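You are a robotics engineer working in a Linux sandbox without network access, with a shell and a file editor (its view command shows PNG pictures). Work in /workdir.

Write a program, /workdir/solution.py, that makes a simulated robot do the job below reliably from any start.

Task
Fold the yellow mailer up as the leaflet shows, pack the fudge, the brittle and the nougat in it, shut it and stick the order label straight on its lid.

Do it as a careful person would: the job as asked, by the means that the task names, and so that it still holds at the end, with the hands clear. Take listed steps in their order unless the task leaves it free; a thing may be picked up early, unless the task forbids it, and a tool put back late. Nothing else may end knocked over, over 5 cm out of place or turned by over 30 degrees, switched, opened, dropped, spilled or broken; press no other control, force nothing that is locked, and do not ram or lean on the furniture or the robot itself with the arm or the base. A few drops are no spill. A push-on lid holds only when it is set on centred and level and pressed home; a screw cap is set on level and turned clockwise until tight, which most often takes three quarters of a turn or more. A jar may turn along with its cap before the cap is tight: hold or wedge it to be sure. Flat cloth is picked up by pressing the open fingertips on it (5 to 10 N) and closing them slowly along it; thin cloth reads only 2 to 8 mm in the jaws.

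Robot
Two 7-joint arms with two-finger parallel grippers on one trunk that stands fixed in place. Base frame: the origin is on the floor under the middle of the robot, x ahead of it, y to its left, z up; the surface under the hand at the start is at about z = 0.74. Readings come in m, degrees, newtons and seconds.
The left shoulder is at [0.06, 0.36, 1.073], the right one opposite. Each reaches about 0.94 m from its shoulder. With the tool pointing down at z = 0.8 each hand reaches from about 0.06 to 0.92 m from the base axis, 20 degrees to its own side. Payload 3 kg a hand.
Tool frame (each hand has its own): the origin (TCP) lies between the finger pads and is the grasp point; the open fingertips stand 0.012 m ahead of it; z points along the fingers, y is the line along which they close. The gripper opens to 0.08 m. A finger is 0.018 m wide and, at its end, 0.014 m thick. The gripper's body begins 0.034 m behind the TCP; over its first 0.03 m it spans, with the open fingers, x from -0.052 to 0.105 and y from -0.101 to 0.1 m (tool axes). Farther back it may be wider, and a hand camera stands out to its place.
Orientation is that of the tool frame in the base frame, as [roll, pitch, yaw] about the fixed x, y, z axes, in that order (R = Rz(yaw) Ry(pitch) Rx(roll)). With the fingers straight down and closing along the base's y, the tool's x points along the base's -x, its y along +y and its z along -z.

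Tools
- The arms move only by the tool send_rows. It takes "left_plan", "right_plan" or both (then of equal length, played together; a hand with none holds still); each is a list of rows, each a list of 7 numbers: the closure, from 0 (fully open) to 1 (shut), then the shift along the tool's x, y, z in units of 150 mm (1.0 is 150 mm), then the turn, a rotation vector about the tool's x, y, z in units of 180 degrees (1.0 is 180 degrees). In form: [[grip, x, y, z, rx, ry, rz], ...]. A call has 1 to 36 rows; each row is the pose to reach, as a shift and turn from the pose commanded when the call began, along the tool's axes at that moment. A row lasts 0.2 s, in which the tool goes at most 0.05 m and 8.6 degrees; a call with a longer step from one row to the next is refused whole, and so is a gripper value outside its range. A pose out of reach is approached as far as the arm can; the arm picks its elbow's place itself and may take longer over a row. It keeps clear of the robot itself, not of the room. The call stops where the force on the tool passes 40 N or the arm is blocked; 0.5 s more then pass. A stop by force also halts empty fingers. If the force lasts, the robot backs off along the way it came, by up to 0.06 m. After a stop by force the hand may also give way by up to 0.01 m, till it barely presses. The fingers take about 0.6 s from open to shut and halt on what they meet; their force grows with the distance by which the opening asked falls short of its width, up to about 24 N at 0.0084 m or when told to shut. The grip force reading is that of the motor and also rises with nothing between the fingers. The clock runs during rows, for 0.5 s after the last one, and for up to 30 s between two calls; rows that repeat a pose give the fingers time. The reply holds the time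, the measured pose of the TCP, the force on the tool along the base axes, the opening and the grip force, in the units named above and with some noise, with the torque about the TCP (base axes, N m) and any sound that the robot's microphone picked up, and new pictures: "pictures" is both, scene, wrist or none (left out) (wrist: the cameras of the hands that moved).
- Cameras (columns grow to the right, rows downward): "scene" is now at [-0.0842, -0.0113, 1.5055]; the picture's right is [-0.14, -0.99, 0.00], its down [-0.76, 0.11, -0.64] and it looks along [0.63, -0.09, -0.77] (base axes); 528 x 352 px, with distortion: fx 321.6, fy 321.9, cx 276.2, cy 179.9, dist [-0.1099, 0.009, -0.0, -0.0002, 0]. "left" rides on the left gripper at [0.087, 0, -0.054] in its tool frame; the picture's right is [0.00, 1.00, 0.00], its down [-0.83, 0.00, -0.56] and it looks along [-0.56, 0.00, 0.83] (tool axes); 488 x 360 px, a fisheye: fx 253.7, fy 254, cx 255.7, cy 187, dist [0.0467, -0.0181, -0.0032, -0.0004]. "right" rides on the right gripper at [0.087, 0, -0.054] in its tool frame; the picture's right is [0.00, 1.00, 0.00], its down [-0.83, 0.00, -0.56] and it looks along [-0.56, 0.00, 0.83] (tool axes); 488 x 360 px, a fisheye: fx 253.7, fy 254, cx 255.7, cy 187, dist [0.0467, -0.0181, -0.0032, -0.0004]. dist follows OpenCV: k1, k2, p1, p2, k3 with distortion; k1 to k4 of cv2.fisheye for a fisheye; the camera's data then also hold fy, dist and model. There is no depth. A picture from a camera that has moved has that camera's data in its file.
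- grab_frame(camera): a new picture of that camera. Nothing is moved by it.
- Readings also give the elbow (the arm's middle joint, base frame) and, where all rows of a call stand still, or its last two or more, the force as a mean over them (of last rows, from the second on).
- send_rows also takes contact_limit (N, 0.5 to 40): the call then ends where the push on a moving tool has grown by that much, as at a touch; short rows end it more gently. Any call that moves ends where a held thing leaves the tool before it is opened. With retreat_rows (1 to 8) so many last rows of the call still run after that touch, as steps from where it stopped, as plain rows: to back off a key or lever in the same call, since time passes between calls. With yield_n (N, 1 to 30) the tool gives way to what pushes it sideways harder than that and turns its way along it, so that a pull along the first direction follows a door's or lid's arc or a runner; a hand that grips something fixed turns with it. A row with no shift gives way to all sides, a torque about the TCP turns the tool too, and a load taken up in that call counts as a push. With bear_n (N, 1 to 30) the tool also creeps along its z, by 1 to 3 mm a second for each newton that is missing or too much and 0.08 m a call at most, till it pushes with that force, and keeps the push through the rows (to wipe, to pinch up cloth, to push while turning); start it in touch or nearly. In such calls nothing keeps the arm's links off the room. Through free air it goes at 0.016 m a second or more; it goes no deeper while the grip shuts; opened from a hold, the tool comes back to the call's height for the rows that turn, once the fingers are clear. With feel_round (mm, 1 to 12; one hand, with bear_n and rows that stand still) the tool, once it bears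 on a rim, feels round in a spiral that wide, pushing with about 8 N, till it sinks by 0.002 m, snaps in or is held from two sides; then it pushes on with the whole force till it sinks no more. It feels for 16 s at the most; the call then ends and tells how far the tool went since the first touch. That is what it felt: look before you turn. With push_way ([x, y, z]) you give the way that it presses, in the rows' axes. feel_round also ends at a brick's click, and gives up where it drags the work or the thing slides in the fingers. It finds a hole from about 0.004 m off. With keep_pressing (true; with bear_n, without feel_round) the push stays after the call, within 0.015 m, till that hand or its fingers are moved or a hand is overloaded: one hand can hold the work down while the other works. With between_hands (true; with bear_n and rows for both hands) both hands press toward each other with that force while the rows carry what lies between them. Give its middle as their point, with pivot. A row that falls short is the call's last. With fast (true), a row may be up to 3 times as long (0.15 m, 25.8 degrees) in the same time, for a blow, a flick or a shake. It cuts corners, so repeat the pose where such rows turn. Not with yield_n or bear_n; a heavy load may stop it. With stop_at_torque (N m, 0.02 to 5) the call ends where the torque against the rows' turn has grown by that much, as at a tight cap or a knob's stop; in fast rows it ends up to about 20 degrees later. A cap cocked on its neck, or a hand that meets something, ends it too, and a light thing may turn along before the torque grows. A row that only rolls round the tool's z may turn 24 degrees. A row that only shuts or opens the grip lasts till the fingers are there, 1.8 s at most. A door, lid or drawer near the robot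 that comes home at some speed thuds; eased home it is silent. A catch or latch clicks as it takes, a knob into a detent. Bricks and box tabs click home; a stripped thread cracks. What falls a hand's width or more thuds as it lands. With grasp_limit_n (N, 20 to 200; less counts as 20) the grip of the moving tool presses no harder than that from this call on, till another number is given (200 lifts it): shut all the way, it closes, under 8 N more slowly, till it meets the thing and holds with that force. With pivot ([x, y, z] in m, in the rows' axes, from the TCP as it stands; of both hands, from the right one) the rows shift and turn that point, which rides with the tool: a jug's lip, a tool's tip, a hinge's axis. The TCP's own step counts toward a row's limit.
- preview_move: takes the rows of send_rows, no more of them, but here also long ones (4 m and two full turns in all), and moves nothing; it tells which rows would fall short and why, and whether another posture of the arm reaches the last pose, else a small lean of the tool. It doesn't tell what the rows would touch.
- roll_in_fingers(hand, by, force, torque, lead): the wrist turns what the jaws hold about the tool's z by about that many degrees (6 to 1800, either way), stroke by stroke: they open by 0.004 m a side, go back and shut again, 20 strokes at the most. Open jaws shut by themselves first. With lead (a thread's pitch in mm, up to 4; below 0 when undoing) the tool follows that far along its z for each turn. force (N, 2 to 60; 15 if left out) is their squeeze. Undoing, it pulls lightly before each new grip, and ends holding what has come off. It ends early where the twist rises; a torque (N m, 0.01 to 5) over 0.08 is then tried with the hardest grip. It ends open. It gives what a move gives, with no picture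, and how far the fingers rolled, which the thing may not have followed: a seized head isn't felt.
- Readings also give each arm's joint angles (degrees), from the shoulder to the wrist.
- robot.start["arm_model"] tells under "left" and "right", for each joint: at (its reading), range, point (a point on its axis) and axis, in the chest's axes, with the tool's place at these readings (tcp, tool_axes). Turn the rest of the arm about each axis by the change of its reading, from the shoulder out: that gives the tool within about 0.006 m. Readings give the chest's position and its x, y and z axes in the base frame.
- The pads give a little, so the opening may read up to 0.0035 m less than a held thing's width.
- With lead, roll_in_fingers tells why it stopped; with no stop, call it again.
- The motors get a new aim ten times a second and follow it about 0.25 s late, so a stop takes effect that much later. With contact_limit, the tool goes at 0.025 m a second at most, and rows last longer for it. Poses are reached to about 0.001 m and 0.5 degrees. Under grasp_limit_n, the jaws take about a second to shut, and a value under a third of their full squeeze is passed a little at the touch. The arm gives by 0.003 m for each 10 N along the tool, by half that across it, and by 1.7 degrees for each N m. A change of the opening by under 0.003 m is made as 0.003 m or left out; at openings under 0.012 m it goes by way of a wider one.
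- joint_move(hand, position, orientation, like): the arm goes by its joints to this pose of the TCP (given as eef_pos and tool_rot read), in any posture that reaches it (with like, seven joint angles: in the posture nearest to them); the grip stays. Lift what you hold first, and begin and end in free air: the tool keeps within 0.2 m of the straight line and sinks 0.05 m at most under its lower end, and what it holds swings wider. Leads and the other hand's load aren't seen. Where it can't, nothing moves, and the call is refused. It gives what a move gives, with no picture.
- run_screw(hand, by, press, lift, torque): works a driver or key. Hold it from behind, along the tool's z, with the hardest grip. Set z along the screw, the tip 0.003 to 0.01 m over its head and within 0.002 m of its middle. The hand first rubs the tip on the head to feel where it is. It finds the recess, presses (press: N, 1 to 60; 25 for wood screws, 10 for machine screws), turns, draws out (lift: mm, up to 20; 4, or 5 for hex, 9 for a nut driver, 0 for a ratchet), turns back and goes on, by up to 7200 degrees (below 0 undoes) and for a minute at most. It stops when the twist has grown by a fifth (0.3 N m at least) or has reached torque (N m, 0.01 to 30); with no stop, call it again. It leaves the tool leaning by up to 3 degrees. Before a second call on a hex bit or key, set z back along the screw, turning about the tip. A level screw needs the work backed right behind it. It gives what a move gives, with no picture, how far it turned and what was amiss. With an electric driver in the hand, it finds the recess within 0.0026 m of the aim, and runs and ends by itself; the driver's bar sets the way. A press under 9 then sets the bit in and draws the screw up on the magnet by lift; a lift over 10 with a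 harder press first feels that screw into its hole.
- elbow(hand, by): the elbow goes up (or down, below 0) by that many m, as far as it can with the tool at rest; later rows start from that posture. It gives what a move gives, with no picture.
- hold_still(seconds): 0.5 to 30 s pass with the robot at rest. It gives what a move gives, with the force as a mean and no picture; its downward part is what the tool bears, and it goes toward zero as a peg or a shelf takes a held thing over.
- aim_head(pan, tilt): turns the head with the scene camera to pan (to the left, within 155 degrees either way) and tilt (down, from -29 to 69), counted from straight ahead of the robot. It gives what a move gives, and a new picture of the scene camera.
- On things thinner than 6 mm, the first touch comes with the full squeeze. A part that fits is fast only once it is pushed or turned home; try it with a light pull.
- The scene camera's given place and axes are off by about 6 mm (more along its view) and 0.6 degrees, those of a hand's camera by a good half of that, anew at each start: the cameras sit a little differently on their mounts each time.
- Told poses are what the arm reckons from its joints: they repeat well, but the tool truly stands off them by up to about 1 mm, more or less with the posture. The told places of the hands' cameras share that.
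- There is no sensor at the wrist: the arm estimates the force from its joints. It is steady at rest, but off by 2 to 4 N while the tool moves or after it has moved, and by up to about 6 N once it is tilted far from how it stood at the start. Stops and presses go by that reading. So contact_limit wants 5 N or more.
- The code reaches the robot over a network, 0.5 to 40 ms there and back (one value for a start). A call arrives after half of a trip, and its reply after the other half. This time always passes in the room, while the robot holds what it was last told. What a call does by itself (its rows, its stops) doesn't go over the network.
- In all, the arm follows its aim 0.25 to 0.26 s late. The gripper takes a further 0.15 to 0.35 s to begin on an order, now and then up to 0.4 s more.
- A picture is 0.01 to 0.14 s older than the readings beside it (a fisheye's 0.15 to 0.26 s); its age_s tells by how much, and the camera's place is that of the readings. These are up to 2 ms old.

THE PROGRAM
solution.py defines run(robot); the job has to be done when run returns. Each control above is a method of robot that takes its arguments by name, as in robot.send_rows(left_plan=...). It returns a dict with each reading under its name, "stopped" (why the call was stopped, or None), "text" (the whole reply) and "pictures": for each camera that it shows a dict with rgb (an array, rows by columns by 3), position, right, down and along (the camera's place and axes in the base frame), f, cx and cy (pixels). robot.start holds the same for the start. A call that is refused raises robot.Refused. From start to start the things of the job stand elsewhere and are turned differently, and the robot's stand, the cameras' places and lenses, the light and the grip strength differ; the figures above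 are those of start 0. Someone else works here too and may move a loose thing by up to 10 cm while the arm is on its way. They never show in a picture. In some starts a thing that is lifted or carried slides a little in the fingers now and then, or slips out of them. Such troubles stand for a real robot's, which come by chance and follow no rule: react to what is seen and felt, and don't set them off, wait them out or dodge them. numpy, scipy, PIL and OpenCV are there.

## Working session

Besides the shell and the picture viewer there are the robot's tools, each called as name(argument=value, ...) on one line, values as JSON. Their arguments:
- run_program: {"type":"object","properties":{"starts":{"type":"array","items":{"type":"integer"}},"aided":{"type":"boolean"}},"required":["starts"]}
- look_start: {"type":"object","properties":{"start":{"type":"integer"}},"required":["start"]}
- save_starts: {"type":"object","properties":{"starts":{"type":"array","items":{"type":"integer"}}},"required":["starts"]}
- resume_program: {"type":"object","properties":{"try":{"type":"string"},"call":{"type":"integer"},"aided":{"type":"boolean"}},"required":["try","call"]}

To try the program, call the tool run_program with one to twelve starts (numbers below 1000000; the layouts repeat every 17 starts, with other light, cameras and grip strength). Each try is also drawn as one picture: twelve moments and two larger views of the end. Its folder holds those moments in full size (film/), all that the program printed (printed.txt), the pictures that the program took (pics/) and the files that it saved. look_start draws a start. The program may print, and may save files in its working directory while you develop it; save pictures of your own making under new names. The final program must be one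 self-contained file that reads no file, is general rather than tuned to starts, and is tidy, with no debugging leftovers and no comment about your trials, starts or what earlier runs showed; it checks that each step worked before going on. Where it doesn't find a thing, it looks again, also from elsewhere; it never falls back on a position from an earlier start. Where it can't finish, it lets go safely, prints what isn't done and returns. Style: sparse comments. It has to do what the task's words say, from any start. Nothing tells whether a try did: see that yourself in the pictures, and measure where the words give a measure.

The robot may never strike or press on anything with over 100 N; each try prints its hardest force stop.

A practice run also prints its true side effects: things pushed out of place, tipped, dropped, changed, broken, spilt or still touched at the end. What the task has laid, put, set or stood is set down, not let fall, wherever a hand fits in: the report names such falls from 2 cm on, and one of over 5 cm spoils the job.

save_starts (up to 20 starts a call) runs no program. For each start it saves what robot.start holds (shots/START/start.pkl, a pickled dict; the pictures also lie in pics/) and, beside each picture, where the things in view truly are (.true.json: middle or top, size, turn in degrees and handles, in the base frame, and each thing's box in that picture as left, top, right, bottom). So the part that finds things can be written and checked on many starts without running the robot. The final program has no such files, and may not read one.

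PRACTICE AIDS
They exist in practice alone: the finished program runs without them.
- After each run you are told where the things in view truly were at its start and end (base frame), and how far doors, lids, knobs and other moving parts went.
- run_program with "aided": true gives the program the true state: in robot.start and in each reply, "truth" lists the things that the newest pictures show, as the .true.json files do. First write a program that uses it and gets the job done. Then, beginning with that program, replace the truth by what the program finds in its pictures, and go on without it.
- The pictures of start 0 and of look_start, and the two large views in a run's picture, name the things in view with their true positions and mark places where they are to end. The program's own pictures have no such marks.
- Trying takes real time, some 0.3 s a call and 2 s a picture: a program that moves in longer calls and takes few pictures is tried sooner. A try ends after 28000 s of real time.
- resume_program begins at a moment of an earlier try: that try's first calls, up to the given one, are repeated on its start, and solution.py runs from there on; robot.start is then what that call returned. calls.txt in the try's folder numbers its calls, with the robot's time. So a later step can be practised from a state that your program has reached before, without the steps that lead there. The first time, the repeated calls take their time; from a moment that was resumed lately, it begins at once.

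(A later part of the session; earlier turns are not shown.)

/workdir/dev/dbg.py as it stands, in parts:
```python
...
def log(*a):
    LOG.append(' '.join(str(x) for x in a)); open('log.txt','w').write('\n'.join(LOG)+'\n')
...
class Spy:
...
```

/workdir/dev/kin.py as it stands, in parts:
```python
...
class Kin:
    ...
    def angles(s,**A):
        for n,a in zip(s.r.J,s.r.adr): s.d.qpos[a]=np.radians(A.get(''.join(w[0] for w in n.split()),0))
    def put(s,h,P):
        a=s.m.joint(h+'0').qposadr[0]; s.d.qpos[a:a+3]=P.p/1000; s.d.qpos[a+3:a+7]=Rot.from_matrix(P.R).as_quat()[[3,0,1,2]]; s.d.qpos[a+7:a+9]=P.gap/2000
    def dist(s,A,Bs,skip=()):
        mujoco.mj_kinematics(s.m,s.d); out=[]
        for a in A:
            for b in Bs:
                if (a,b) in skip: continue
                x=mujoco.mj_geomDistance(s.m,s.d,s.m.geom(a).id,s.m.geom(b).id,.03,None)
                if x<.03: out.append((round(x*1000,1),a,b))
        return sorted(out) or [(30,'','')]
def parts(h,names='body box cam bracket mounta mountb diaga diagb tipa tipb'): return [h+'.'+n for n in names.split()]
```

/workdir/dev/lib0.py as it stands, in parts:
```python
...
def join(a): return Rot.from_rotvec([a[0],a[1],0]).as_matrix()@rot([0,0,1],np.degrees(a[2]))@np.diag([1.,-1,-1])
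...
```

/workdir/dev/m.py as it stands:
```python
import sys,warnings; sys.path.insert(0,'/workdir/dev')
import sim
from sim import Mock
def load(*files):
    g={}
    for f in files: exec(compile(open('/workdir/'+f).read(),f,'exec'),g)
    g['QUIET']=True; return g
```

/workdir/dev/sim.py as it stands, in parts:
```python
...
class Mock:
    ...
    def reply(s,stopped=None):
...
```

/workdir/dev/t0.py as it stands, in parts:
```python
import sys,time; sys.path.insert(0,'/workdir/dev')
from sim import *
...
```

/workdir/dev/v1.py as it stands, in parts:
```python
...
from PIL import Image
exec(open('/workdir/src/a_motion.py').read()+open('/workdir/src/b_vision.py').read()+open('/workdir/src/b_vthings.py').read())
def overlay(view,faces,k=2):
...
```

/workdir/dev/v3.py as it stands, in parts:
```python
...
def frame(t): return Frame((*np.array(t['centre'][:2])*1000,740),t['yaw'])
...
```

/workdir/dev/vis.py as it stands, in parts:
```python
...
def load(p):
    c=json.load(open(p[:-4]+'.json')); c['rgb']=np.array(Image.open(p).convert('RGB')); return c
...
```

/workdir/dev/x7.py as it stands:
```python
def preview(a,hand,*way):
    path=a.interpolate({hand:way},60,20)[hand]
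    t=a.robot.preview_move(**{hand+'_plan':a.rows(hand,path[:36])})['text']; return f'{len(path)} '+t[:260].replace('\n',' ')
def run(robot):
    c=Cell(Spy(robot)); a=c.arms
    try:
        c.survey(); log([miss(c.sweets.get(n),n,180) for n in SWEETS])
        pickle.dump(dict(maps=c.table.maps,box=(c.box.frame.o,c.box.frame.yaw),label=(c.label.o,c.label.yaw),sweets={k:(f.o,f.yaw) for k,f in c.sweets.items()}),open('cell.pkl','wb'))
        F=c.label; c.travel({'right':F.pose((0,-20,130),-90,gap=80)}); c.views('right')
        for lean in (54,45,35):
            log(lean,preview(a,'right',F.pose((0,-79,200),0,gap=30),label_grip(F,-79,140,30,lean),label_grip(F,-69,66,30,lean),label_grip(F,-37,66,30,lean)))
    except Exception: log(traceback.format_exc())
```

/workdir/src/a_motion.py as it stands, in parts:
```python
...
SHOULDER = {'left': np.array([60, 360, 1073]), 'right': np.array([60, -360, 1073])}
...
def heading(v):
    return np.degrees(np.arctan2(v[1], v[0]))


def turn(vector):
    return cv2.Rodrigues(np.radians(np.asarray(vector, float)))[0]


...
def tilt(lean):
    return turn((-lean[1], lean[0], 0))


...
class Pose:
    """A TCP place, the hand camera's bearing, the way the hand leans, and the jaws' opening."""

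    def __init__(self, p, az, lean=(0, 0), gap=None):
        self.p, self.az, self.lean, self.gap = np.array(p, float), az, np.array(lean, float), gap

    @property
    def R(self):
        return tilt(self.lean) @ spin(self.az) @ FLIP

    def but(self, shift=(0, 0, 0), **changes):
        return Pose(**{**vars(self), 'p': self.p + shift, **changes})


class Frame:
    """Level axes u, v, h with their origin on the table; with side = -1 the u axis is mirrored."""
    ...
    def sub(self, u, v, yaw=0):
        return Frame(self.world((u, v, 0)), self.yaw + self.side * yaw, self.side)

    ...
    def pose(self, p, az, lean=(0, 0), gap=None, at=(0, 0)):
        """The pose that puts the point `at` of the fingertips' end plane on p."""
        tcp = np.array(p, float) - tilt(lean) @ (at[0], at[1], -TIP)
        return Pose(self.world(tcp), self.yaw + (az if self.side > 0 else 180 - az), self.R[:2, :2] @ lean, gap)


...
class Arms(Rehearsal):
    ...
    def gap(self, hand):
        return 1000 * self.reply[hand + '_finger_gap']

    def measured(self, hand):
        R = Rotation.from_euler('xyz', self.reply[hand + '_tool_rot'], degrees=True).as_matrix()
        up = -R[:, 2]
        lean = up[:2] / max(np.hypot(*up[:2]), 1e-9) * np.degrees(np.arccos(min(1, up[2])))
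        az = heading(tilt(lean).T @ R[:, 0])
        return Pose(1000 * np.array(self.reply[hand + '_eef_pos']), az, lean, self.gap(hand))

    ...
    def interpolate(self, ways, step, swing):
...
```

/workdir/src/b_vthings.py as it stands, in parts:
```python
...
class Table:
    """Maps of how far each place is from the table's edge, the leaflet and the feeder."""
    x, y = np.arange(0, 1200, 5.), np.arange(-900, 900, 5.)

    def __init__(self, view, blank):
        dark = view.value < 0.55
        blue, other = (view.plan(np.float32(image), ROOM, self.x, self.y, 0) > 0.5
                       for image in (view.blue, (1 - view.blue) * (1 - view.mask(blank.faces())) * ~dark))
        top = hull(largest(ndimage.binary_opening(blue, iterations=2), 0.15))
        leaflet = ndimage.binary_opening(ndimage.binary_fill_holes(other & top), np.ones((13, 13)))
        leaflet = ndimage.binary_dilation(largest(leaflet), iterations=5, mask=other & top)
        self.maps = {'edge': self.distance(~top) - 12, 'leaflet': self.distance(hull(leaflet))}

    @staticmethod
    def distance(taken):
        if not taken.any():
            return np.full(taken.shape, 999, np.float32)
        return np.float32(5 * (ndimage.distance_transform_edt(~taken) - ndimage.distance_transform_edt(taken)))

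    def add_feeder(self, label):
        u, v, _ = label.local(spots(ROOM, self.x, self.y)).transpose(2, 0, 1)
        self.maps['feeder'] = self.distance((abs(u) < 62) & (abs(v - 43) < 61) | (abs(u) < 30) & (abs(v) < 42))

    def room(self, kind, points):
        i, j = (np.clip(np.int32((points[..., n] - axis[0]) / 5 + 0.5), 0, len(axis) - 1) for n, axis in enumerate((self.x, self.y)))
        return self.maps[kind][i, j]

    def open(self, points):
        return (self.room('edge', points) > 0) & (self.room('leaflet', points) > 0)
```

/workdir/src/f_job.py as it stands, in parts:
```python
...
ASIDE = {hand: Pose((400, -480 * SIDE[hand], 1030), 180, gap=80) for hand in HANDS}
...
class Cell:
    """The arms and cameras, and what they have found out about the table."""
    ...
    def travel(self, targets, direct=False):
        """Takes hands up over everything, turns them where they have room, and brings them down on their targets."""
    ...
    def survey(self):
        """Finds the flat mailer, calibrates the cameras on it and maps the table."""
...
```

View /workdir/v/a.png

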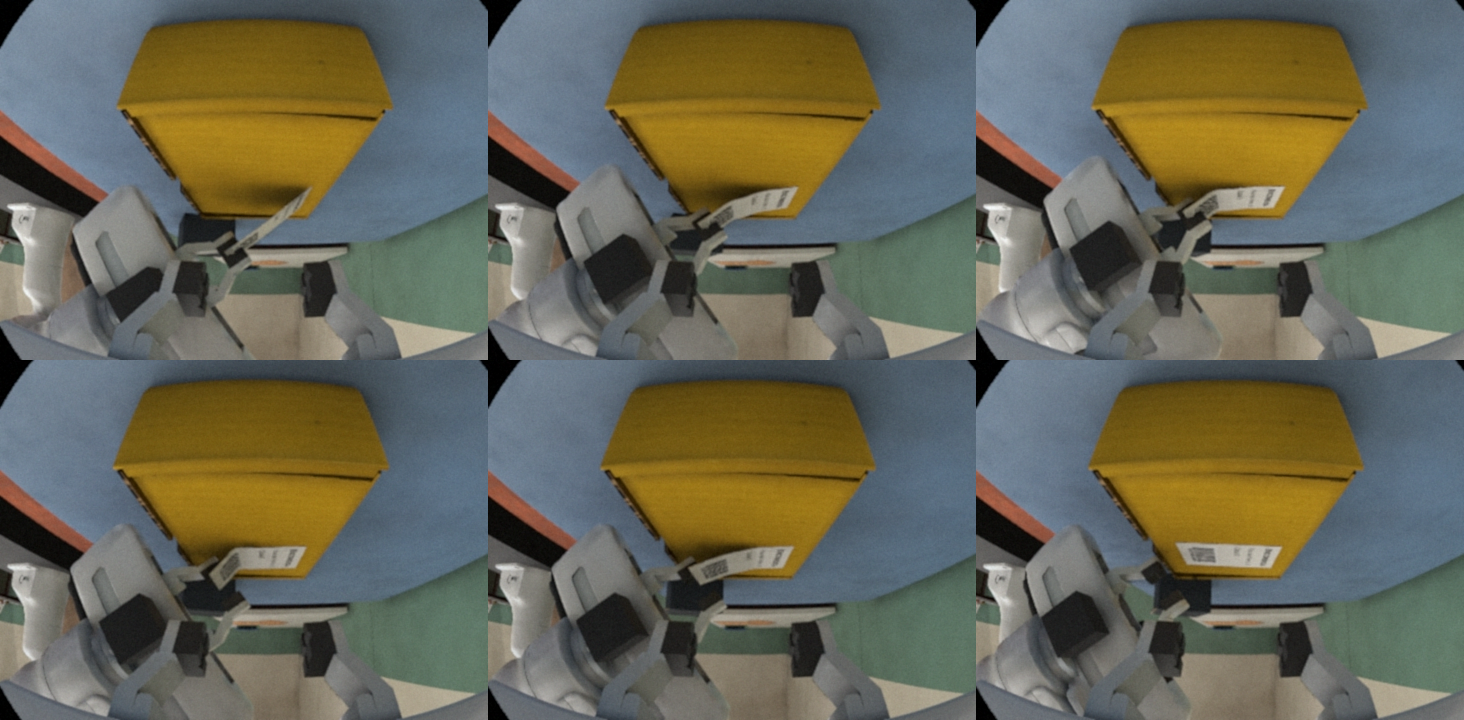

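```bash
cd /workdir; cat dev/kin.py; sed -n 1,200p dev/sim.py | cut -c1-220 | head -90
```

```text
from m import *
import numpy as np, mujoco
from scipy.spatial.transform import Rotation as Rot
from scipy.optimize import differential_evolution
class Kin:
    def __init__(s,**k):
        s.r=Mock(centre=(.62,0),yaw=-90,feeder=(.6,-.9,0),**k); s.m,s.d=s.r.m,s.r.d; s.d.qpos[:7]=s.m.qpos0[:7]
        s.panels=list(sim.D)+['table']
    def angles(s,**A):
        for n,a in zip(s.r.J,s.r.adr): s.d.qpos[a]=np.radians(A.get(''.join(w[0] for w in n.split()),0))
    def put(s,h,P):
        a=s.m.joint(h+'0').qposadr[0]; s.d.qpos[a:a+3]=P.p/1000; s.d.qpos[a+3:a+7]=Rot.from_matrix(P.R).as_quat()[[3,0,1,2]]; s.d.qpos[a+7:a+9]=P.gap/2000
    def dist(s,A,Bs,skip=()):
        mujoco.mj_kinematics(s.m,s.d); out=[]
        for a in A:
            for b in Bs:
                if (a,b) in skip: continue
                x=mujoco.mj_geomDistance(s.m,s.d,s.m.geom(a).id,s.m.geom(b).id,.03,None)
                if x<.03: out.append((round(x*1000,1),a,b))
        return sorted(out) or [(30,'','')]
def parts(h,names='body box cam bracket mounta mountb diaga diagb tipa tipb'): return [h+'.'+n for n in names.split()]
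"""Rough local stand-in for the robot and the mailer (development only)."""
import numpy as np, mujoco, pickle, cv2, copy
from scipy.spatial.transform import Rotation as Rot
from PIL import Image
S0=pickle.load(open('/workdir/shots/0/start.pkl','rb')); AM=S0['arm_model']
T=1.4
def V(a): return ' '.join(f'{x/1000:.5f}' for x in np.ravel(a))
def fk(h,q):
    a=AM[h]; R=np.eye(3); t=np.array([0,0,1.073]); P=[]; A=[]
    for i in range(7):
        p=np.array(a['point'][i]); ax=np.array(a['axis'][i]); ax=ax/np.linalg.norm(ax)
        P.append(R@p+t); A.append(R@ax)
        r=cv2.Rodrigues(ax*np.radians(q[i]-a['at'][i]))[0]; t=t+R@(p-r@p); R=R@r
    return R@np.array(a['tcp'])+t,R@np.array(a['tool_axes']).T,np.array(P),np.array(A)
def ik(h,q,p,R,n=2):
    lim=np.array(AM[h]['range'])
    for _ in range(n):
        p0,R0,P,A=fk(h,q); e=np.r_[p-p0,0.3*cv2.Rodrigues(R@R0.T)[0].ravel()]
        J=np.vstack([np.cross(A,p0-P).T,0.3*A.T]); Ji=J.T@np.linalg.inv(J@J.T+1e-5*np.eye(6))
        z=np.zeros(7); z[2]=-0.01*np.radians(q[2]); z+=0.1*np.radians(np.maximum(0,lim[:,0]+15-q)-np.maximum(0,q-lim[:,1]+15))
        q=np.clip(q+np.clip(np.degrees(Ji@e+z-Ji@(J@z)),-8,8),lim[:,0],lim[:,1])
    return q,np.linalg.norm(e)
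def caps(h,q):
    p,R,P,A=fk(h,q); z=R[:,2]; w=P[5]; f=-A[4]*np.sign(A[4]@(P[3]-w))*-1
    f=(P[3]-w); f=A[4]*np.sign(A[4]@f); s=A[5]*(1 if h=='left' else 1)*SIDE
    return [(P[0],P[2],65),(P[3]-A[3]*.05,P[3]+A[3]*.05,62),(w+f*.33,w+f*.21,58),(w+f*.2+s*.07,w+s*.085,32),(w-s*.01,w+s*.06,50),(w,p-z*.207,50),(p-z*.21,p-z*.135,47)]
SIDE=1
def prism(name,pts): return f'<mesh name="{name}" vertex="{V([[x,y,z] for x,y in pts for z in (-T,T)])}"/>'
EAR=[(95,62.5),(145,62.5),(149,65),(149,99),(124,114),(95,115.5)]
WING=[(87,120),(100,123),(112,132),(125,150),(135,168),(135,207),(87,224)]
FLAP=[(-81,232.7),(81,232.7),(81,266),(75,279),(62,285.5),(-62,285.5),(-75,279),(-81,266)]
def rect(u0,u1,v0,v1): return [(u0,v0),(u1,v0),(u1,v1),(u0,v1)]
def mir(P,su,sv): return [(su*u,sv*v) for u,v in P]
def panels():
    D={'floor':(None,None,None,rect(-98.3,98.3,-58.9,58.9),0),
       'front wall':('floor',(0,-58.9),(-1,0),rect(-94.9,94.9,-117.3,-58.9),190),
       'back wall':('floor',(0,58.9),(1,0),rect(-94.9,94.9,58.9,118.4),190),
       'lid':('back wall',(0,118.4),(1,0),rect(-87,87,118.4,232.7),174),
       'tuck flap':('lid',(0,232.7),(1,0),FLAP,162)}
    for n,s in (('left',-1),('right',1)):
        ax=(0,-s)
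        D[n+' front ear']=('front wall',(s*94.9,-89),ax,mir(EAR,s,-1),55)
        D[n+' back ear']=('back wall',(s*94.9,89),ax,mir(EAR,s,1),55)
        D[n+' lid wing']=('lid',(s*87,174),ax,mir(WING,s,1),104)
        D[n+' outer wall']=('floor',(s*98.3,0),ax,mir(rect(98.3,157.4,-60,60),s,1),120)
        D[n+' wall top']=(n+' outer wall',(s*157.4,0),ax,mir(rect(157.4,164.1,-56,56),s,1),112)
        D[n+' inner wall']=(n+' wall top',(s*164.1,0),ax,mir([(164.1,-56),(220.5,-53),(220.5,53),(164.1,56)],s,1),112)
    return D
D=panels()
def hand_xml(h,ct,ca):
    g=f'contype="{ct}" conaffinity="{ca}"'; x=''
    for s,n in ((1,'a'),(-1,'b')):
        x+=f'''<body name="{h}{n}" gravcomp="1"><joint name="{h}{n}" type="slide" axis="0 {s} 0" range="-0.0012 0.04" solreflimit=".003 1" solimplimit=".995 .9995 .001" damping="60" armature="0.1"/>
        <geom name="{h}.tip{n}" type="box" size="{V([8.75,7.25,9.25])}" pos="{V([0,s*7.25,2.75])}" {g} rgba=".15 .15 .15 1" mass=".02"/>
        <geom name="{h}.diag{n}" type="box" size="{V([8.75,3.5,11.75])}" pos="{V([0,s*15.9,-14.15])}" euler="{s*30} 0 0" {g} mass=".01"/>
        <geom name="{h}.mount{n}" type="box" size="{V([11,7.5,10])}" pos="{V([0,s*18.5,-31.5])}" {g} mass=".01"/></body>'''
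    return f'''<body name="{h}" gravcomp="1"><inertial pos="0.01 0 -0.05" mass="2" diaginertia=".02 .02 .02"/>
    {''.join(f'<joint name="{h}{i}" type="slide" axis="{a}" stiffness="{k}" damping="150"/>' for i,(a,k) in enumerate((("1 0 0",2200),("0 1 0",2200),("0 0 1",2500))))}
    <joint name="{h}r" type="ball" stiffness="34" damping="1.0"/>
    <geom name="{h}.body" type="mesh" mesh="body" {g}/><geom name="{h}.box" type="box" size="{V([16,18,27])}" pos="{V([-36,0,-72])}" {g} rgba=".2 .2 .2 1"/>
    <geom name="{h}.cam" type="box" size="{V([19,21,20])}" pos="{V([86,0,-55])}" {g} rgba=".2 .2 .2 1"/><geom name="{h}.bracket" type="box" size="{V([25,10,10])}" pos="{V([50,0,-80])}" {g} rgba=".2 .2 .2 1"/>{x}</body>''
def build(centre,yaw,edge,sweets,feeder):
    def body(n):
        par,piv,ax,P,L=D[n]
        j='<freejoint name="floor"/>' if par is None else f'<joint name="{n}" pos="{V([*piv,0])}" axis="{ax[0]} {ax[1]} 0" range="-90 {141 if "t wall" in n or "k wall" in n else 175}" damping="{L*2e-5}" armature="2e-5" f
        at=f'pos="{centre[0]} {centre[1]} {0.74+T/1000}" euler="0 0 {yaw}"' if par is None else ''
        Q=np.array(P); shape=f'type="box" size="{V([*np.ptp(Q,axis=0)/2,T])}" pos="{V([*Q.mean(0),0])}"' if n in('front wall','back wall','lid','floor') else f'type="mesh" mesh="{n}"'
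        return f'<body name="{n}" {at}>{j}<geom name="{n}" {shape} density="170" rgba=".9 .7 .1 1" contype="1" conaffinity="15"/>'+''.join(body(k) for k in D if D[k][0]==n)+'</body>'
    hull=[[sx*x,sy*y,z] for x,y,z in ((15,100,-34),(26,100,-50),(31,97,-75),(31,90,-100)) for sx in(1,-1) for sy in (1,-1)]
    arms=''.join(f'<body name="{h}c{i}" mocap="true"><geom name="{h}.arm{i}" type="capsule" size="{c[2]/1000} {np.linalg.norm(c[0]-c[1])/2}" contype="0" conaffinity="1" rgba=".85 .85 .9 1" group="{1 if i>2 else 2}"/></bo
    sw=''.join(f'<body name="{n}" pos="{p[0]} {p[1]} .7486" euler="0 0 {p[2]}"><freejoint/><geom name="{n}" type="box" size="{V([L/2,20,8.5])}" mass=".04" rgba="{c} 1" contype="1" conaffinity="15"/></body>' for (n,L,c),p
    ex=''.join(f'<exclude body1="{s} outer wall" body2="{s} inner wall"/><exclude body1="floor" body2="{s} inner wall"/><exclude body1="floor" body2="{s} wall top"/>' for s in('left','right'))
    eq=''.join(f'<joint joint1="{s}a" joint2="{s}b" solref=".004 1" solimp=".99 .999 .001"/>' for s in('left','right'))
    ac=''.join(f'<position name="{h}{n}" joint="{h}{n}" kp="5700" forcerange="-24 24"/>' for h in('left','right') for n in 'ab')
    return f'''<mujoco><option timestep=".001" integrator="implicitfast" cone="elliptic" impratio="30" noslip_iterations="4"><flag multiccd="enable"/></option>
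    <default><geom solref=".003 1" solimp=".995 .9995 .001" friction=".6" rgba=".8 .8 .8 1"/></default>
    <asset>{''.join(prism(n,D[n][3]) for n in D)}<mesh name="body" vertex="{V(hull)}"/></asset>
    <worldbody><geom name="table" type="box" size=".38 .7 .02" pos="{edge+.38} 0 .72" rgba=".3 .45 .65 1" contype="8" conaffinity="7"/>
    <geom name="feeder" type="box" size=".06 .059 .0375" pos="{feeder[0]} {feeder[1]} .7775" euler="0 0 {feeder[2]}" rgba=".1 .1 .1 1" contype="8" conaffinity="7"/>
    {body('floor')}{sw}{hand_xml('left',2,13)}{hand_xml('right',4,11)}{arms}</worldbody><contact>{ex}</contact><equality>{eq}</equality><actuator>{ac}</actuator></mujoco>'''
class Refused(Exception): pass
class Mock:
    Refused=Refused
    def __init__(s,centre=(0.55,0.1),yaw=180,edge=0.33,sweets=((.45,.55,90),(.55,.55,90),(.65,.55,90)),feeder=(0.6,-0.45,-90),angles={},verbose=True):
        s.m=m=mujoco.MjModel.from_xml_string(build(centre,yaw,edge,sweets,feeder)); s.d=mujoco.MjData(m); s.verbose=verbose
        s.J=[n for n in D if n!='floor']; s.jid=np.array([m.joint(n).id for n in s.J]); s.adr=m.jnt_qposadr[s.jid]
        s.k0=np.array([D[n][4] for n in s.J])*2.8e-3; s.mx=np.zeros(len(s.J)); s.rest=s.mx.copy(); s.lock={}
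        for n,(a,mx) in angles.items():
            i=s.J.index(n); s.d.qpos[s.adr[i]]=np.radians(a); s.mx[i]=mx; s.rest[i]=max(0,.62*(mx-12)) if mx>0 else a
        s.q={h:np.array(AM[h]['at'],float) for h in('left','right')}; s.cmd={}; s.g={h:0. for h in s.q}; s.gn=dict(s.g); s.shots=[]
```

```bash
cd /workdir; cat > dev/ik.py <<'E'
import numpy as np, pickle, cv2
AM=pickle.load(open('/workdir/shots/0/start.pkl','rb'))['arm_model']
AX={h:np.array(AM[h]['axis'])/np.linalg.norm(AM[h]['axis'],axis=1,keepdims=True) for h in ('left','right')}
LIM={h:np.array(AM[h]['range'],float) for h in AX}; PT={h:np.array(AM[h]['point']) for h in AX}
def fk(h,q):
    a=AM[h]; R=np.eye(3); t=np.array([0,0,1.073]); P=[]; A=[]
    for i in range(7):
        p=PT[h][i]; ax=AX[h][i]; P.append(R@p+t); A.append(R@ax)
        r=cv2.Rodrigues(ax*np.radians(q[i]-a['at'][i]))[0]; t=t+R@(p-r@p); R=R@r
    return R@np.array(a['tcp'])+t,R@np.array(a['tool_axes']).T,np.array(P),np.array(A)
def ik(h,q,p,R,n=6):
    lim=LIM[h]
    for _ in range(n):
        p0,R0,P,A=fk(h,q); e=np.r_[p-p0,0.3*cv2.Rodrigues(R@R0.T)[0].ravel()]
        J=np.vstack([np.cross(A,p0-P).T,0.3*A.T]); Ji=J.T@np.linalg.inv(J@J.T+1e-5*np.eye(6))
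        z=np.zeros(7); z[2]=-0.03*np.radians(q[2]); z+=0.2*np.radians(np.maximum(0,lim[:,0]+15-q)-np.maximum(0,q-lim[:,1]+15))
        q=np.clip(q+np.clip(np.degrees(Ji@e+z-Ji@(J@z)),-12,12),lim[:,0],lim[:,1])
    p0,R0,P,A=fk(h,q)
    return q,1000*np.linalg.norm(np.r_[p-p0,0.3*cv2.Rodrigues(R@R0.T)[0].ravel()])
def margin(h,q):
    m=np.minimum(q-LIM[h][:,0],LIM[h][:,1]-q); return m.min(),m.argmin()+1
E
python - <<'E'
import re
s=open('/workdir/src/a_motion.py').read()
s=s.replace('''    @property
    def R(self):''','''    @staticmethod
    def of(p, R, gap):
        up = -R[:, 2]
        lean = up[:2] / max(np.hypot(*up[:2]), 1e-9) * np.degrees(np.arccos(min(1, up[2])))
        return Pose(p, heading(tilt(lean).T @ R[:, 0]), lean, gap)

    @property
    def R(self):''')
s=s.replace('''        up = -R[:, 2]
        lean = up[:2] / max(np.hypot(*up[:2]), 1e-9) * np.degrees(np.arccos(min(1, up[2])))
        az = heading(tilt(lean).T @ R[:, 0])
        return Pose(1000 * np.array(self.reply[hand + '_eef_pos']), az, lean, self.gap(hand))''','''        return Pose.of(1000 * np.array(self.reply[hand + '_eef_pos']), R, self.gap(hand))''')
open('/workdir/src/a_motion.py','w').write(s)
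E
cat > dev/l1.py <<'E'
import sys; sys.path.insert(0,'/workdir/dev')
from ik import *
def rep(*a): pass
exec(open('/workdir/src/a_motion.py').read())
print(LIM['right'].tolist())
LB={0:(.476,-.45,-90),1:(.411,-.335,-90),2:(.62,-.479,-62),3:(.496,-.343,-89),4:(.695,-.242,-107),5:(.581,-.374,-67),6:(.699,-.276,-83),7:(.634,-.478,-111),8:(.624,-.232,-113),9:(.46,-.359,-112),10:(.646,-.436,-65),11:(.65,-.382,-55),12:(.686,-.4,-57),13:(.351,-.399,-67),14:(.578,-.385,-61),15:(.586,-.423,-99),16:(.619,-.331,-86),'lay':(.54,-.024,-90),'lay2':(.62,-.024,-90)}
def grip(F,v,h,gap,lean,az,sw):
    q=F.pose((0,v,h),az,(0,-lean),gap,at=(0,-gap/2)); return Pose.of(q.p,q.R@turn((0,sw,0)),gap)
for n,(x,y,yaw) in LB.items():
    F=Frame((x*1000,y*1000,740),yaw); out=[]
    for lean,az,sw in ((54,0,0),(54,180,0),(45,180,30),(45,180,55),(45,0,-30),(45,0,30)):
        q=np.array(AM['right']['at'],float); a=Arms.__new__(Arms); a.aim={'right':Pose((500,-290,1082),180,gap=30)}
        P=grip(F,-69,66,30,lean,az,sw); m=(99,0); E=0
        path=a.interpolate({'right':[Pose((450,-400,1000),P.az),P.but((0,0,100)),P,grip(F,-30,74,0,lean,az,sw)]},30,8)['right']
        for p in path:
            q,e=ik('right',q,p.p/1000,p.R)
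            if p.p[2]<900: m=min(m,margin('right',q)); E=max(E,e)
        w=P.p-207*P.R[:,2]-SHOULDER['right']
        out.append(f'{m[0]:3.0f}j{m[1]} e{E:3.0f} d{np.hypot(*w[:2]):3.0f}')
    print(n,' | '.join(out))
P=grip(Frame((500,0,740),-90),-30,74,0,45,180,55); print(P.R.round(2),P.az,P.lean)
E
python dev/l1.py
```

```text
[[-164.0, 164.0], [-99.0, 99.0], [-164.0, 164.0], [6.0, 174.0], [-164.0, 164.0], [-33.0, 179.0], [-209.0, 119.0]]
0   0j4 e245 d200 |   0j4 e217 d200 |  10j4 e  0 d295 |  22j4 e  0 d371 |   6j7 e  0 d295 |   0j4 e107 d223
1   0j1 e440 d116 |   0j2 e897 d116 |   0j3 e582 d176 |   2j4 e  0 d247 |   0j3 e563 d176 |   0j4 e 52 d203
2   0j7 e 80 d419 |  34j4 e  0 d419 |  49j4 e  0 d531 |  54j2 e  0 d610 |   0j7 e 20 d531 |   0j6 e166 d360
3   0j4 e296 d199 |   0j4 e295 d199 |   9j4 e  0 d260 |  16j4 e  0 d327 |   0j6 e  6 d260 |  10j4 e  0 d267
4  36j5 e  0 d449 |   0j7 e  1 d449 |   5j5 e  0 d426 |  34j5 e  0 d441 |   1j7 e  0 d426 |  54j4 e  0 d552
5   0j6 e 58 d321 |  22j4 e  0 d321 |  31j4 e  0 d425 |  46j4 e  0 d503 |   0j7 e 47 d425 |   0j6 e184 d302
6   0j6 e143 d407 |   0j6 e142 d407 |  44j4 e  0 d461 |  50j4 e  0 d520 |   0j7 e  4 d461 |  44j4 e  0 d464
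7   5j5 e  0 d354 |   0j6 e159 d354 |  32j5 e  0 d384 |  36j4 e  0 d434 |   0j6 e 29 d384 |  36j4 e  0 d433
8  34j4 e  0 d410 |   1j7 e  0 d410 |   0j6 e191 d362 |  19j5 e  0 d360 |   0j6 e168 d362 |  47j4 e  0 d521
9   0j4 e118 d201 |   0j4 e213 d201 |   0j4 e189 d183 |   2j4 e  0 d220 |   0j4 e189 d183 |  10j4 e  0 d310
10   0j7 e 40 d411 |  35j4 e  0 d411 |  47j4 e  0 d519 |  56j2 e  0 d598 |   0j7 e 12 d519 |   0j6 e160 d372
11   0j7 e115 d426 |  37j4 e  0 d426 |  50j4 e  0 d537 |  54j2 e  0 d616 |   0j7 e 10 d537 |   0j6 e155 d375
12   0j7 e102 d459 |  43j4 e  0 d459 |  57j4 e  0 d569 |  49j2 e  0 d648 |   1j7 e  0 d569 |   0j6 e122 d411
13   0j2 e464 d150 |   0j3 e354 d150 |   0j4 e 16 d260 |  16j4 e  0 d335 |   0j4 e 37 d260 |   0j1 e648 d 75
14   1j6 e  0 d340 |  23j4 e  0 d340 |  34j4 e  0 d450 |  51j4 e  0 d529 |   0j7 e 45 d450 |   0j6 e229 d300
15   0j6 e253 d293 |   0j6 e250 d293 |  24j4 e  0 d346 |  30j4 e  0 d407 |   1j6 e  0 d346 |  24j4 e  0 d358
16   0j6 e222 d322 |   0j6 e224 d322 |  29j4 e  0 d383 |  36j4 e  0 d446 |   0j7 e 30 d383 |  29j4 e  0 d378
lay   9j6 e  0 d414 |   1j7 e  0 d414 |   0j5 e 44 d369 |  21j5 e  0 d369 |   0j1 e174 d369 |  48j4 e  0 d524
lay2  41j5 e  0 d466 |   2j7 e  0 d466 |   0j5 e  1 d434 |  30j5 e  0 d442 |   3j7 e  0 d434 |  58j4 e  0 d572
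[[-0.58  0.71  0.41]
 [ 0.57 -0.    0.82]
 [ 0.58  0.71 -0.41]] 114.33630902177407 [-29.31721683 -59.21216695]
```

```bash
cd /workdir; sed -i 's/for lean,az,sw in (.*):$/for lean,az,sw in ((42,180,58),(35,180,60),(40,180,70),(35,180,75),(45,0,55)):/' dev/l1.py; python dev/l1.py | egrep '^(0|1|3|4|8|9|12|13|lay2?) '
```

```text
0  24j4 e  0 d383 |  26j4 e  0 d398 |  31j4 e  0 d417 |  35j4 e  0 d433 |   9j4 e  0 d277
1   4j4 e  0 d260 |   4j4 e  0 d275 |  10j4 e  0 d294 |  14j4 e  0 d311 |   7j4 e  0 d279
3  18j4 e  0 d340 |  19j4 e  0 d356 |  24j4 e  0 d374 |  27j4 e  0 d391 |  17j4 e  0 d337
4  39j5 e  0 d450 |  44j4 e  0 d465 |  44j4 e  0 d473 |  46j4 e  0 d488 |  51j2 e  0 d630
8  25j5 e  0 d368 |  30j4 e  0 d381 |  30j4 e  0 d386 |  31j4 e  0 d399 |  56j2 e  0 d599
9   3j4 e  0 d232 |   3j4 e  0 d249 |   6j4 e  0 d263 |   9j4 e  0 d280 |  25j4 e  0 d388
12  47j2 e  0 d659 |  45j2 e  0 d672 |  37j2 e  0 d691 |  31j2 e  0 d705 |  19j5 e  0 d408
13  17j4 e  0 d344 |  18j4 e  0 d353 |  24j4 e  0 d372 |  27j4 e  0 d384 |   0j1 e746 d104
lay  27j5 e  0 d376 |  32j4 e  0 d390 |  31j4 e  0 d395 |  33j4 e  0 d409 |  55j2 e  0 d603
lay2  35j5 e  0 d450 |  42j5 e  0 d464 |  45j4 e  0 d471 |  47j4 e  0 d485 |  48j2 e  0 d650
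```

```bash
cd /workdir; cat > dev/l2.py <<'E'
import sys; sys.path.insert(0,'/workdir/dev')
import kin, numpy as np
def rep(*a): pass
exec(open('/workdir/src/a_motion.py').read())
K=kin.Kin(); K.angles(fw=90,bw=90,l=90,tf=90,lfe=90,rfe=90,lbe=90,rbe=90,llw=90,rlw=90,low=90,row=90,lwt=90,rwt=90,liw=90,riw=90)
F=Frame((600,-900,740),0).sub(0,-43); L=Frame((620,0,740),-90).sub(24,0)
def grip(F,v,h,gap,lean,sw,u):
    q=F.pose((u,v,h),180,(0,-lean),gap,at=(0,-gap/2)); return Pose.of(q.p,q.R@turn((0,sw,0)),gap)
body=kin.parts('right','body box cam bracket mounta mountb diaga diagb'); tips=kin.parts('right','tipa tipb')
for lean,sw,u in [(54,0,0)]+[(l,s,u) for l in (38,46) for s in (45,55,65) for u in (0,14)]:
    o=[]
    for Fr,way in ((F,((-37,66,30),(-28,82,0))),(L,((-24,76,0),(-24,76,20)))):
        for P in (body,tips):
            d=[]
            for w in way:
                K.put('right',grip(Fr,*w,lean,sw,u)); d.append(K.dist(P,K.panels+['feeder'])[0])
            o.append('%5.1f %s-%s'%(min(d)[0],min(d)[1][6:],min(d)[2]))
    print(lean,sw,u,' | '.join(o))
E
python dev/l2.py
```

```text
54 0 0  30.0 - |  14.0 tipa-feeder |   0.0 diagb-front wall |   0.0 tipb-lid
38 45 0  15.7 box-feeder |   7.5 tipa-feeder |   0.0 body-right wall top |   2.8 tipb-lid
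38 45 14  21.7 diaga-feeder |   0.0 tipa-feeder |   0.0 box-right wall top |   2.8 tipb-lid
38 55 0   6.2 box-feeder |   8.0 tipa-feeder |  -0.1 box-right wall top |   0.0 tipa-lid
38 55 14   0.0 diaga-feeder |   8.0 tipa-feeder |   0.0 body-front wall |   3.3 tipb-lid
38 65 0  -1.8 box-feeder |   8.8 tipa-feeder |  -7.3 box-right wall top |   0.0 tipa-lid
38 65 14  10.9 box-feeder |   8.8 tipa-feeder |  -3.2 box-right outer wall |   4.1 tipb-lid
46 45 0  18.3 box-feeder |  10.9 tipa-feeder |   0.0 body-front wall |   1.6 tipb-lid
46 45 14  23.2 diaga-feeder |  10.9 tipa-feeder |   0.0 body-lid |   1.6 tipb-lid
46 55 0   7.9 box-feeder |  11.3 tipa-feeder |  -1.4 box-right wall top |   2.0 tipb-lid
46 55 14   0.0 box-feeder |  11.3 tipa-feeder |   3.1 box-right outer wall |   0.0 tipb-front wall
46 65 0  -0.5 box-feeder |  12.0 tipa-feeder |  -7.9 box-right wall top |   2.7 tipb-lid
46 65 14  12.2 box-feeder |   0.0 tipa-feeder |  -5.1 body-front wall |   2.7 tipb-lid
```

```bash
cd /workdir; cat > dev/x8.py <<'E'
LB={0:(.476,-.45,-90),1:(.411,-.335,-90),2:(.62,-.479,-62),3:(.496,-.343,-89),4:(.695,-.242,-107),5:(.581,-.374,-67),6:(.699,-.276,-83),7:(.634,-.478,-111),8:(.624,-.232,-113),9:(.46,-.359,-112),10:(.646,-.436,-65),11:(.65,-.382,-55),12:(.686,-.4,-57),13:(.351,-.399,-67),14:(.578,-.385,-61),15:(.586,-.423,-99),16:(.619,-.331,-86),'lay':(.54,-.024,-90),'lay2':(.62,-.024,-90)}
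def grip(F,v,h,gap,lean,az,sw):
    q=F.pose((14,v,h),az,(0,-lean),gap,at=(0,-gap/2)); return Pose.of(q.p,q.R@turn((0,sw,0)),gap)
def run(robot):
    c=Cell(Spy(robot)); a=c.arms
    try:
        c.survey()
        pickle.dump(dict(maps=c.table.maps,box=(c.box.frame.o,c.box.frame.yaw),label=(c.label.o,c.label.yaw),sweets={k:(f.o,f.yaw) for k,f in c.sweets.items()}),open('cell.pkl','wb'))
        c.travel({'left':ASIDE['left']}); out={n:[] for n in LB}
        C=((54,0,0),(46,180,40),(46,180,52),(38,180,52),(38,180,62),(46,0,40),(46,0,52))
        for cand in C:
            az=grip(Frame((500,0,740),-90),-30,74,0,*cand).az
            c.travel({'right':Pose((500,-400,1000),az,gap=30)},direct=True)
            for n,(x,y,yaw) in LB.items():
                F=Frame((x*1000,y*1000,740),yaw); P=grip(F,-69,66,30,*cand)
                t=preview(a,'right',P.but((0,0,100)),P,grip(F,-28,82,0,*cand),grip(F,-14,150,0,*cand))
                out[n].append('ok' if 'every row' in t else ' '.join(re.findall(r'joint \d|body|short by [\d.]+|another',t)).replace('short by ','').replace('joint ','j'))
        log(C)
        for n in LB: log(n,' | '.join(out[n]))
    except Exception: log(traceback.format_exc())
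E
./mk dev/x8.py
```

```text
(no output)
```

run_program(starts=[6], aided=true)

```text
start 6: the program ran to its end; ended at 20 s after 20 calls; force stops 0; side effects: none; picture: runs/055_start6/film.png
truly, at the start (base frame, m): yellow mailer middle [0.479, -0.021, 0.741], turned -76.0 degrees; fudge middle [0.636, 0.371, 0.748], turned 168.0 degrees; yellow mailer inside top [0.483, -0.02, 0.743], turned -76.0 degrees; brittle middle [0.42, 0.389, 0.748], turned 137.0 degrees; nougat middle [0.687, 0.223, 0.748], turned -11.0 degrees; order label middle [0.699, -0.276, 0.815], turned -83.0 degrees; yellow mailer right outer wall middle [0.51, -0.145, 0.741], turned to -0.0 degrees (shut 90.0, open 0.0); yellow mailer right wall top middle [0.518, -0.177, 0.741], turned to 0.0 degrees (shut 90.0, open 0.0); yellow mailer right back ear middle [0.593, -0.117, 0.741], turned to 0.0 degrees (shut 90.0, open 0.0); yellow mailer right inner wall middle [0.526, -0.209, 0.741], turned to 0.0 degrees (shut 90.0, open 0.0); yellow mailer right front ear middle [0.424, -0.16, 0.741], turned to -0.0 degrees (shut 90.0, open 0.0); yellow mailer back wall middle [0.565, 0.0, 0.741], turned to -0.0 degrees (shut 90.0, open 0.0); yellow mailer front wall middle [0.394, -0.043, 0.741], turned to 0.0 degrees (shut 90.0, open 0.0); yellow mailer right lid wing middle [0.677, -0.084, 0.741], turned to 0.0 degrees (shut 90.0, open 0.0); yellow mailer lid middle [0.649, 0.022, 0.741], turned to -0.0 degrees (shut 90.0, open 0.0); yellow mailer left outer wall middle [0.448, 0.103, 0.741], turned to -0.0 degrees (shut 90.0, open 0.0)
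truly, at the end (base frame, m): yellow mailer middle [0.479, -0.021, 0.741], turned -76.0 degrees; fudge middle [0.636, 0.371, 0.748], turned 168.0 degrees; yellow mailer inside top [0.483, -0.02, 0.743], turned -76.0 degrees; brittle middle [0.42, 0.389, 0.748], turned 137.0 degrees; nougat middle [0.687, 0.223, 0.748], turned -11.0 degrees; order label middle [0.699, -0.276, 0.815], turned -83.0 degrees; yellow mailer right inner wall middle [0.526, -0.209, 0.741], turned to 0.0 degrees (shut 90.0, open 0.0); yellow mailer right wall top middle [0.518, -0.177, 0.741], turned to 0.0 degrees (shut 90.0, open 0.0); label feeder middle [0.742, -0.271, 0.777], turned -83.0 degrees; yellow mailer right front ear middle [0.424, -0.16, 0.741], turned to -0.0 degrees (shut 90.0, open 0.0); yellow mailer right outer wall middle [0.51, -0.145, 0.741], turned to -0.0 degrees (shut 90.0, open 0.0); yellow mailer right back ear middle [0.593, -0.117, 0.741], turned to 0.0 degrees (shut 90.0, open 0.0); yellow mailer left inner wall middle [0.432, 0.166, 0.741], turned to 0.0 degrees (shut 90.0, open 0.0); yellow mailer right lid wing middle [0.677, -0.084, 0.741], turned to 0.0 degrees (shut 90.0, open 0.0)
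truly, parts that move: yellow mailer right outer wall turns from 90 (shut) to 0 (open) degrees: -0 at the start, -0 to -0 on the way, -0 at the end; yellow mailer right wall top turns from 90 (shut) to 0 (open) degrees: 0 at the start, 0 to 0 on the way, 0 at the end; yellow mailer right back ear turns from 90 (shut) to 0 (open) degrees: 0 at the start, 0 to 0 on the way, 0 at the end; yellow mailer right inner wall turns from 90 (shut) to 0 (open) degrees: 0 at the start, 0 to 0 on the way, 0 at the end; yellow mailer right front ear turns from 90 (shut) to 0 (open) degrees: -0 at the start, -0 to -0 on the way, -0 at the end; yellow mailer back wall turns from 90 (shut) to 0 (open) degrees: -0 at the start, -0 to -0 on the way, -0 at the end; yellow mailer front wall turns from 90 (shut) to 0 (open) degrees: 0 at the start, 0 to 0 on the way, 0 at the end; yellow mailer right lid wing turns from 90 (shut) to 0 (open) degrees: 0 at the start, 0 to 0 on the way, 0 at the end
```

```bash
cd /workdir; ./lg 6 p
```

```text
/workdir/runs/055_start6
survey 12.8 0.99 [0.3,0.0,-0.1] [-2.6,-4.7,3.0]
Traceback (most recent call last):
  File "solution.py", line 1243, in run
    t=preview(a,'right',P.but((0,0,100)),P,grip(F,-28,82,0,*cand),grip(F,-14,150,0,*cand))
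      ^^^^^^^
NameError: name 'preview' is not defined
```

```bash
cd /workdir; head -3 dev/x7.py >> dev/dbg.py; sed -i 1,3d dev/x7.py; cat > dev/check.py <<'E'
import dis, builtins, types, sys
src=open(sys.argv[1]).read(); code=compile(src,'solution.py','exec'); ns={}; exec(code,ns); used=set()
def walk(c):
    for i in dis.get_instructions(c):
        if i.opname in('LOAD_GLOBAL','LOAD_NAME'):
            used.add(i.argval)
            if i.opname=='LOAD_GLOBAL' and i.argval not in ns and not hasattr(builtins,i.argval): print('UNDEFINED',i.argval,'in',c.co_name)
    for k in c.co_consts:
        if isinstance(k,types.CodeType): walk(k)
walk(code)
if len(sys.argv)>2: print('unused:',[n for n in ns if n not in used and not n.startswith('__')])
E
cat > mk <<'E'
#!/bin/bash
cd /workdir; cat src/a_motion.py src/b_vision.py src/b_vthings.py src/[c-z]_*.py dev/dbg.py "$@" > solution.py; python dev/check.py solution.py
E
./mk dev/x8.py
```

```text
(no output)
```

run_program(starts=[14], aided=true)

```text
start 14: the program ran to its end; ended at 34 s after 160 calls; force stops 0; side effects: none; picture: runs/056_start14/film.png
truly, at the start (base frame, m): yellow mailer middle [0.534, 0.005, 0.741], turned -74.0 degrees; fudge middle [0.683, 0.345, 0.748], turned 5.0 degrees; yellow mailer inside top [0.538, 0.006, 0.743], turned -74.0 degrees; brittle middle [0.585, 0.244, 0.748], turned -4.0 degrees; nougat middle [0.494, 0.308, 0.748], turned -106.0 degrees; order label middle [0.578, -0.385, 0.815], turned -61.0 degrees; yellow mailer right front ear middle [0.483, -0.136, 0.741], turned to -0.0 degrees (shut 90.0, open 0.0); yellow mailer right outer wall middle [0.569, -0.118, 0.741], turned to -0.0 degrees (shut 90.0, open 0.0); yellow mailer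 right wall top middle [0.578, -0.15, 0.741], turned to 0.0 degrees (shut 90.0, open 0.0); yellow mailer right inner wall middle [0.587, -0.181, 0.741], turned to 0.0 degrees (shut 90.0, open 0.0); yellow mailer left inner wall middle [0.481, 0.191, 0.741], turned to 0.0 degrees (shut 90.0, open 0.0); yellow mailer left back ear middle [0.585, 0.145, 0.741], turned to 0.0 degrees (shut 90.0, open 0.0); yellow mailer left wall top middle [0.49, 0.159, 0.741], turned to 0.0 degrees (shut 90.0, open 0.0); yellow mailer front wall middle [0.449, -0.019, 0.741], turned to 0.0 degrees (shut 90.0, open 0.0); yellow mailer right back ear middle [0.651, -0.088, 0.741], turned to 0.0 degrees (shut 90.0, open 0.0); yellow mailer left lid wing middle [0.674, 0.158, 0.741], turned to 0.0 degrees (shut 90.0, open 0.0)
truly, at the end (base frame, m): yellow mailer middle [0.534, 0.005, 0.741], turned -74.0 degrees; fudge middle [0.683, 0.345, 0.748], turned 5.0 degrees; yellow mailer inside top [0.538, 0.006, 0.743], turned -74.0 degrees; brittle middle [0.585, 0.244, 0.748], turned -4.0 degrees; nougat middle [0.494, 0.308, 0.748], turned -106.0 degrees; order label middle [0.578, -0.385, 0.815], turned -61.0 degrees; label feeder middle [0.615, -0.364, 0.777], turned -61.0 degrees; yellow mailer right inner wall middle [0.587, -0.181, 0.741], turned to 0.0 degrees (shut 90.0, open 0.0); yellow mailer right wall top middle [0.578, -0.15, 0.741], turned to 0.0 degrees (shut 90.0, open 0.0); yellow mailer right front ear middle [0.483, -0.136, 0.741], turned to -0.0 degrees (shut 90.0, open 0.0); yellow mailer right outer wall middle [0.569, -0.118, 0.741], turned to -0.0 degrees (shut 90.0, open 0.0); yellow mailer left inner wall middle [0.481, 0.191, 0.741], turned to 0.0 degrees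 (shut 90.0, open 0.0); yellow mailer right back ear middle [0.651, -0.088, 0.741], turned to 0.0 degrees (shut 90.0, open 0.0); yellow mailer left wall top middle [0.49, 0.159, 0.741], turned to 0.0 degrees (shut 90.0, open 0.0)
truly, parts that move: yellow mailer right front ear turns from 90 (shut) to 0 (open) degrees: -0 at the start, -0 to -0 on the way, -0 at the end; yellow mailer right outer wall turns from 90 (shut) to 0 (open) degrees: -0 at the start, -0 to -0 on the way, -0 at the end; yellow mailer right wall top turns from 90 (shut) to 0 (open) degrees: 0 at the start, 0 to 0 on the way, 0 at the end; yellow mailer right inner wall turns from 90 (shut) to 0 (open) degrees: 0 at the start, 0 to 0 on the way, 0 at the end; yellow mailer left inner wall turns from 90 (shut) to 0 (open) degrees: 0 at the start, 0 to 0 on the way, 0 at the end; yellow mailer left back ear turns from 90 (shut) to 0 (open) degrees: 0 at the start, 0 to 0 on the way, 0 at the end; yellow mailer left wall top turns from 90 (shut) to 0 (open) degrees: 0 at the start, 0 to 0 on the way, 0 at the end; yellow mailer front wall turns from 90 (shut) to 0 (open) degrees: 0 at the start, 0 to 0 on the way, 0 at the end
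```

```bash
cd /workdir; ./lg 14 p
```

```text
/workdir/runs/056_start14
survey 12.4 1.0 [0.5,-0.8,-0.4] [-4.6,-2.0,6.0]
((54, 0, 0), (46, 180, 40), (46, 180, 52), (38, 180, 52), (38, 180, 62), (46, 0, 40), (46, 0, 52))
0 body 0.008 another | ok | ok | ok | ok | ok | ok
1 j4 0.032 | j4 0.006 another | j4 0.02 another | ok | ok | j4 0.007 another | ok
2 ok | ok | ok | ok | ok | j5 0.018 another | ok
3 j5 0.004 another | ok | ok | ok | ok | ok | ok
4 ok | ok | ok | ok | ok | ok | ok
5 ok | ok | ok | ok | ok | ok | ok
6 ok | ok | ok | ok | ok | ok | ok
7 ok | ok | ok | ok | ok | ok | ok
8 ok | ok | ok | ok | ok | ok | ok
9 ok | ok | ok | ok | ok | ok | ok
10 ok | ok | ok | ok | ok | ok | ok
11 ok | ok | ok | ok | ok | ok | ok
12 ok | ok | ok | ok | ok | ok | ok
13 j4 0.043 | ok | ok | ok | ok | j4 0.023 | j4 0.022
14 ok | ok | ok | ok | ok | ok | ok
15 j5 0.014 another | ok | ok | ok | ok | ok | ok
16 ok | ok | ok | ok | ok | ok | ok
lay ok | ok | ok | ok | ok | ok | ok
lay2 ok | ok | ok | ok | ok | ok | ok
```

```bash
cd /workdir; ls src; ls runs | tail -3; grep -n "def label_grip" -A28 src/d_lid.py | head -5; sed -n '/def back(/,/^def /p' dev/f4.py | cut -c1-240
```

```text
a_motion.py
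b_vision.py
b_vthings.py
c_fold.py
d_lid.py
e_plan.py
f_job.py
054_start1
055_start6
056_start14
108:def label_grip(F, v, h, gap, lean=54, u=0):
109-    """The lower finger's tip, with the jaws closing over the label's end."""
110-    return F.pose((u, v, h), 0, (0, -lean), gap, at=(0, -gap / 2))
111-
112-
def back(a, B, hand):
    other = OTHER[hand]; L = 226.6
    H = crack(a, hand, B.sub(0, 58.9, 180), L, lambda H: H.pose((0, 76, 2.8), 90, (0, -4), 70, at=(0, -8.75)), 36, 1.3, (2, 3))
    at = lambda t, **k: behind(H, L, t, **{'bite': 22, 'push': VAR[1], 'lean': VAR[0], **k})
    a.go(hand, at(4, push=-10), step=15); a.go(hand, at(4), step=6); rep(a, 'in!')
    for t0, t1, by in ((4, 30, 2), (30, 45, 3), (45, 60, 3), (60, 84, 4)):
        a.go(hand, *map(at, arc(t0, t1, by)[1:])); rep(a, 'b%d!' % t1)
    a.wait(2)
    a.go(hand, *[at(t, push=-2) for t in arc(76, 26, 6)]); rep(a, 'rest!')
    side = 1 if H.R[0, 0] * SIDE > 0 else -1
    holder = H.pose((side * 190, 59, 2.8), 90 - 90 * side, (side * 15, 0), 70, at=(side * 8.75, 0))
    a.go(other, a.aim[other].but((0, 0, 90)), holder.but((0, 0, 90)), holder.but((0, 0, 7)))
    a.go(other, holder.but((0, 0, -5)), step=2.2); rep(a, 'side!')
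    a.go(hand, *map(at, arc(26, 125, 5)[1:])); rep(a, 'b125!')
    low = lambda t: behind(H, L, t, lean=24, bite=176, push=2).but((0, 0, -np.interp(t, (134, 147), (0, 6.5))))
    a.go(hand, at(125, lean=24), low(125), step=15); rep(a, 'slid!')
    a.go(hand, *map(low, arc(125, 149, 2)), step=2.5); rep(a, 'over!')
    for t in arc(153, TOP, 4):
        a.wait(4); a.go(hand, low(t), step=1.5); rep(a, 'over%d' % t)
    a.wait(8); rep(a, 'held')
    a.go(hand, *[low(t) for t in arc(TOP, 118, 5)], low(115).but(H.R @ (0, -80, 10)), step=8); rep(a, 'off!')
    a.play({hand: [a.aim[hand].but(H.R @ (0, -20, 130))], other: [holder.but((0, 0, 100))]}); rep(a, 'end!')
```

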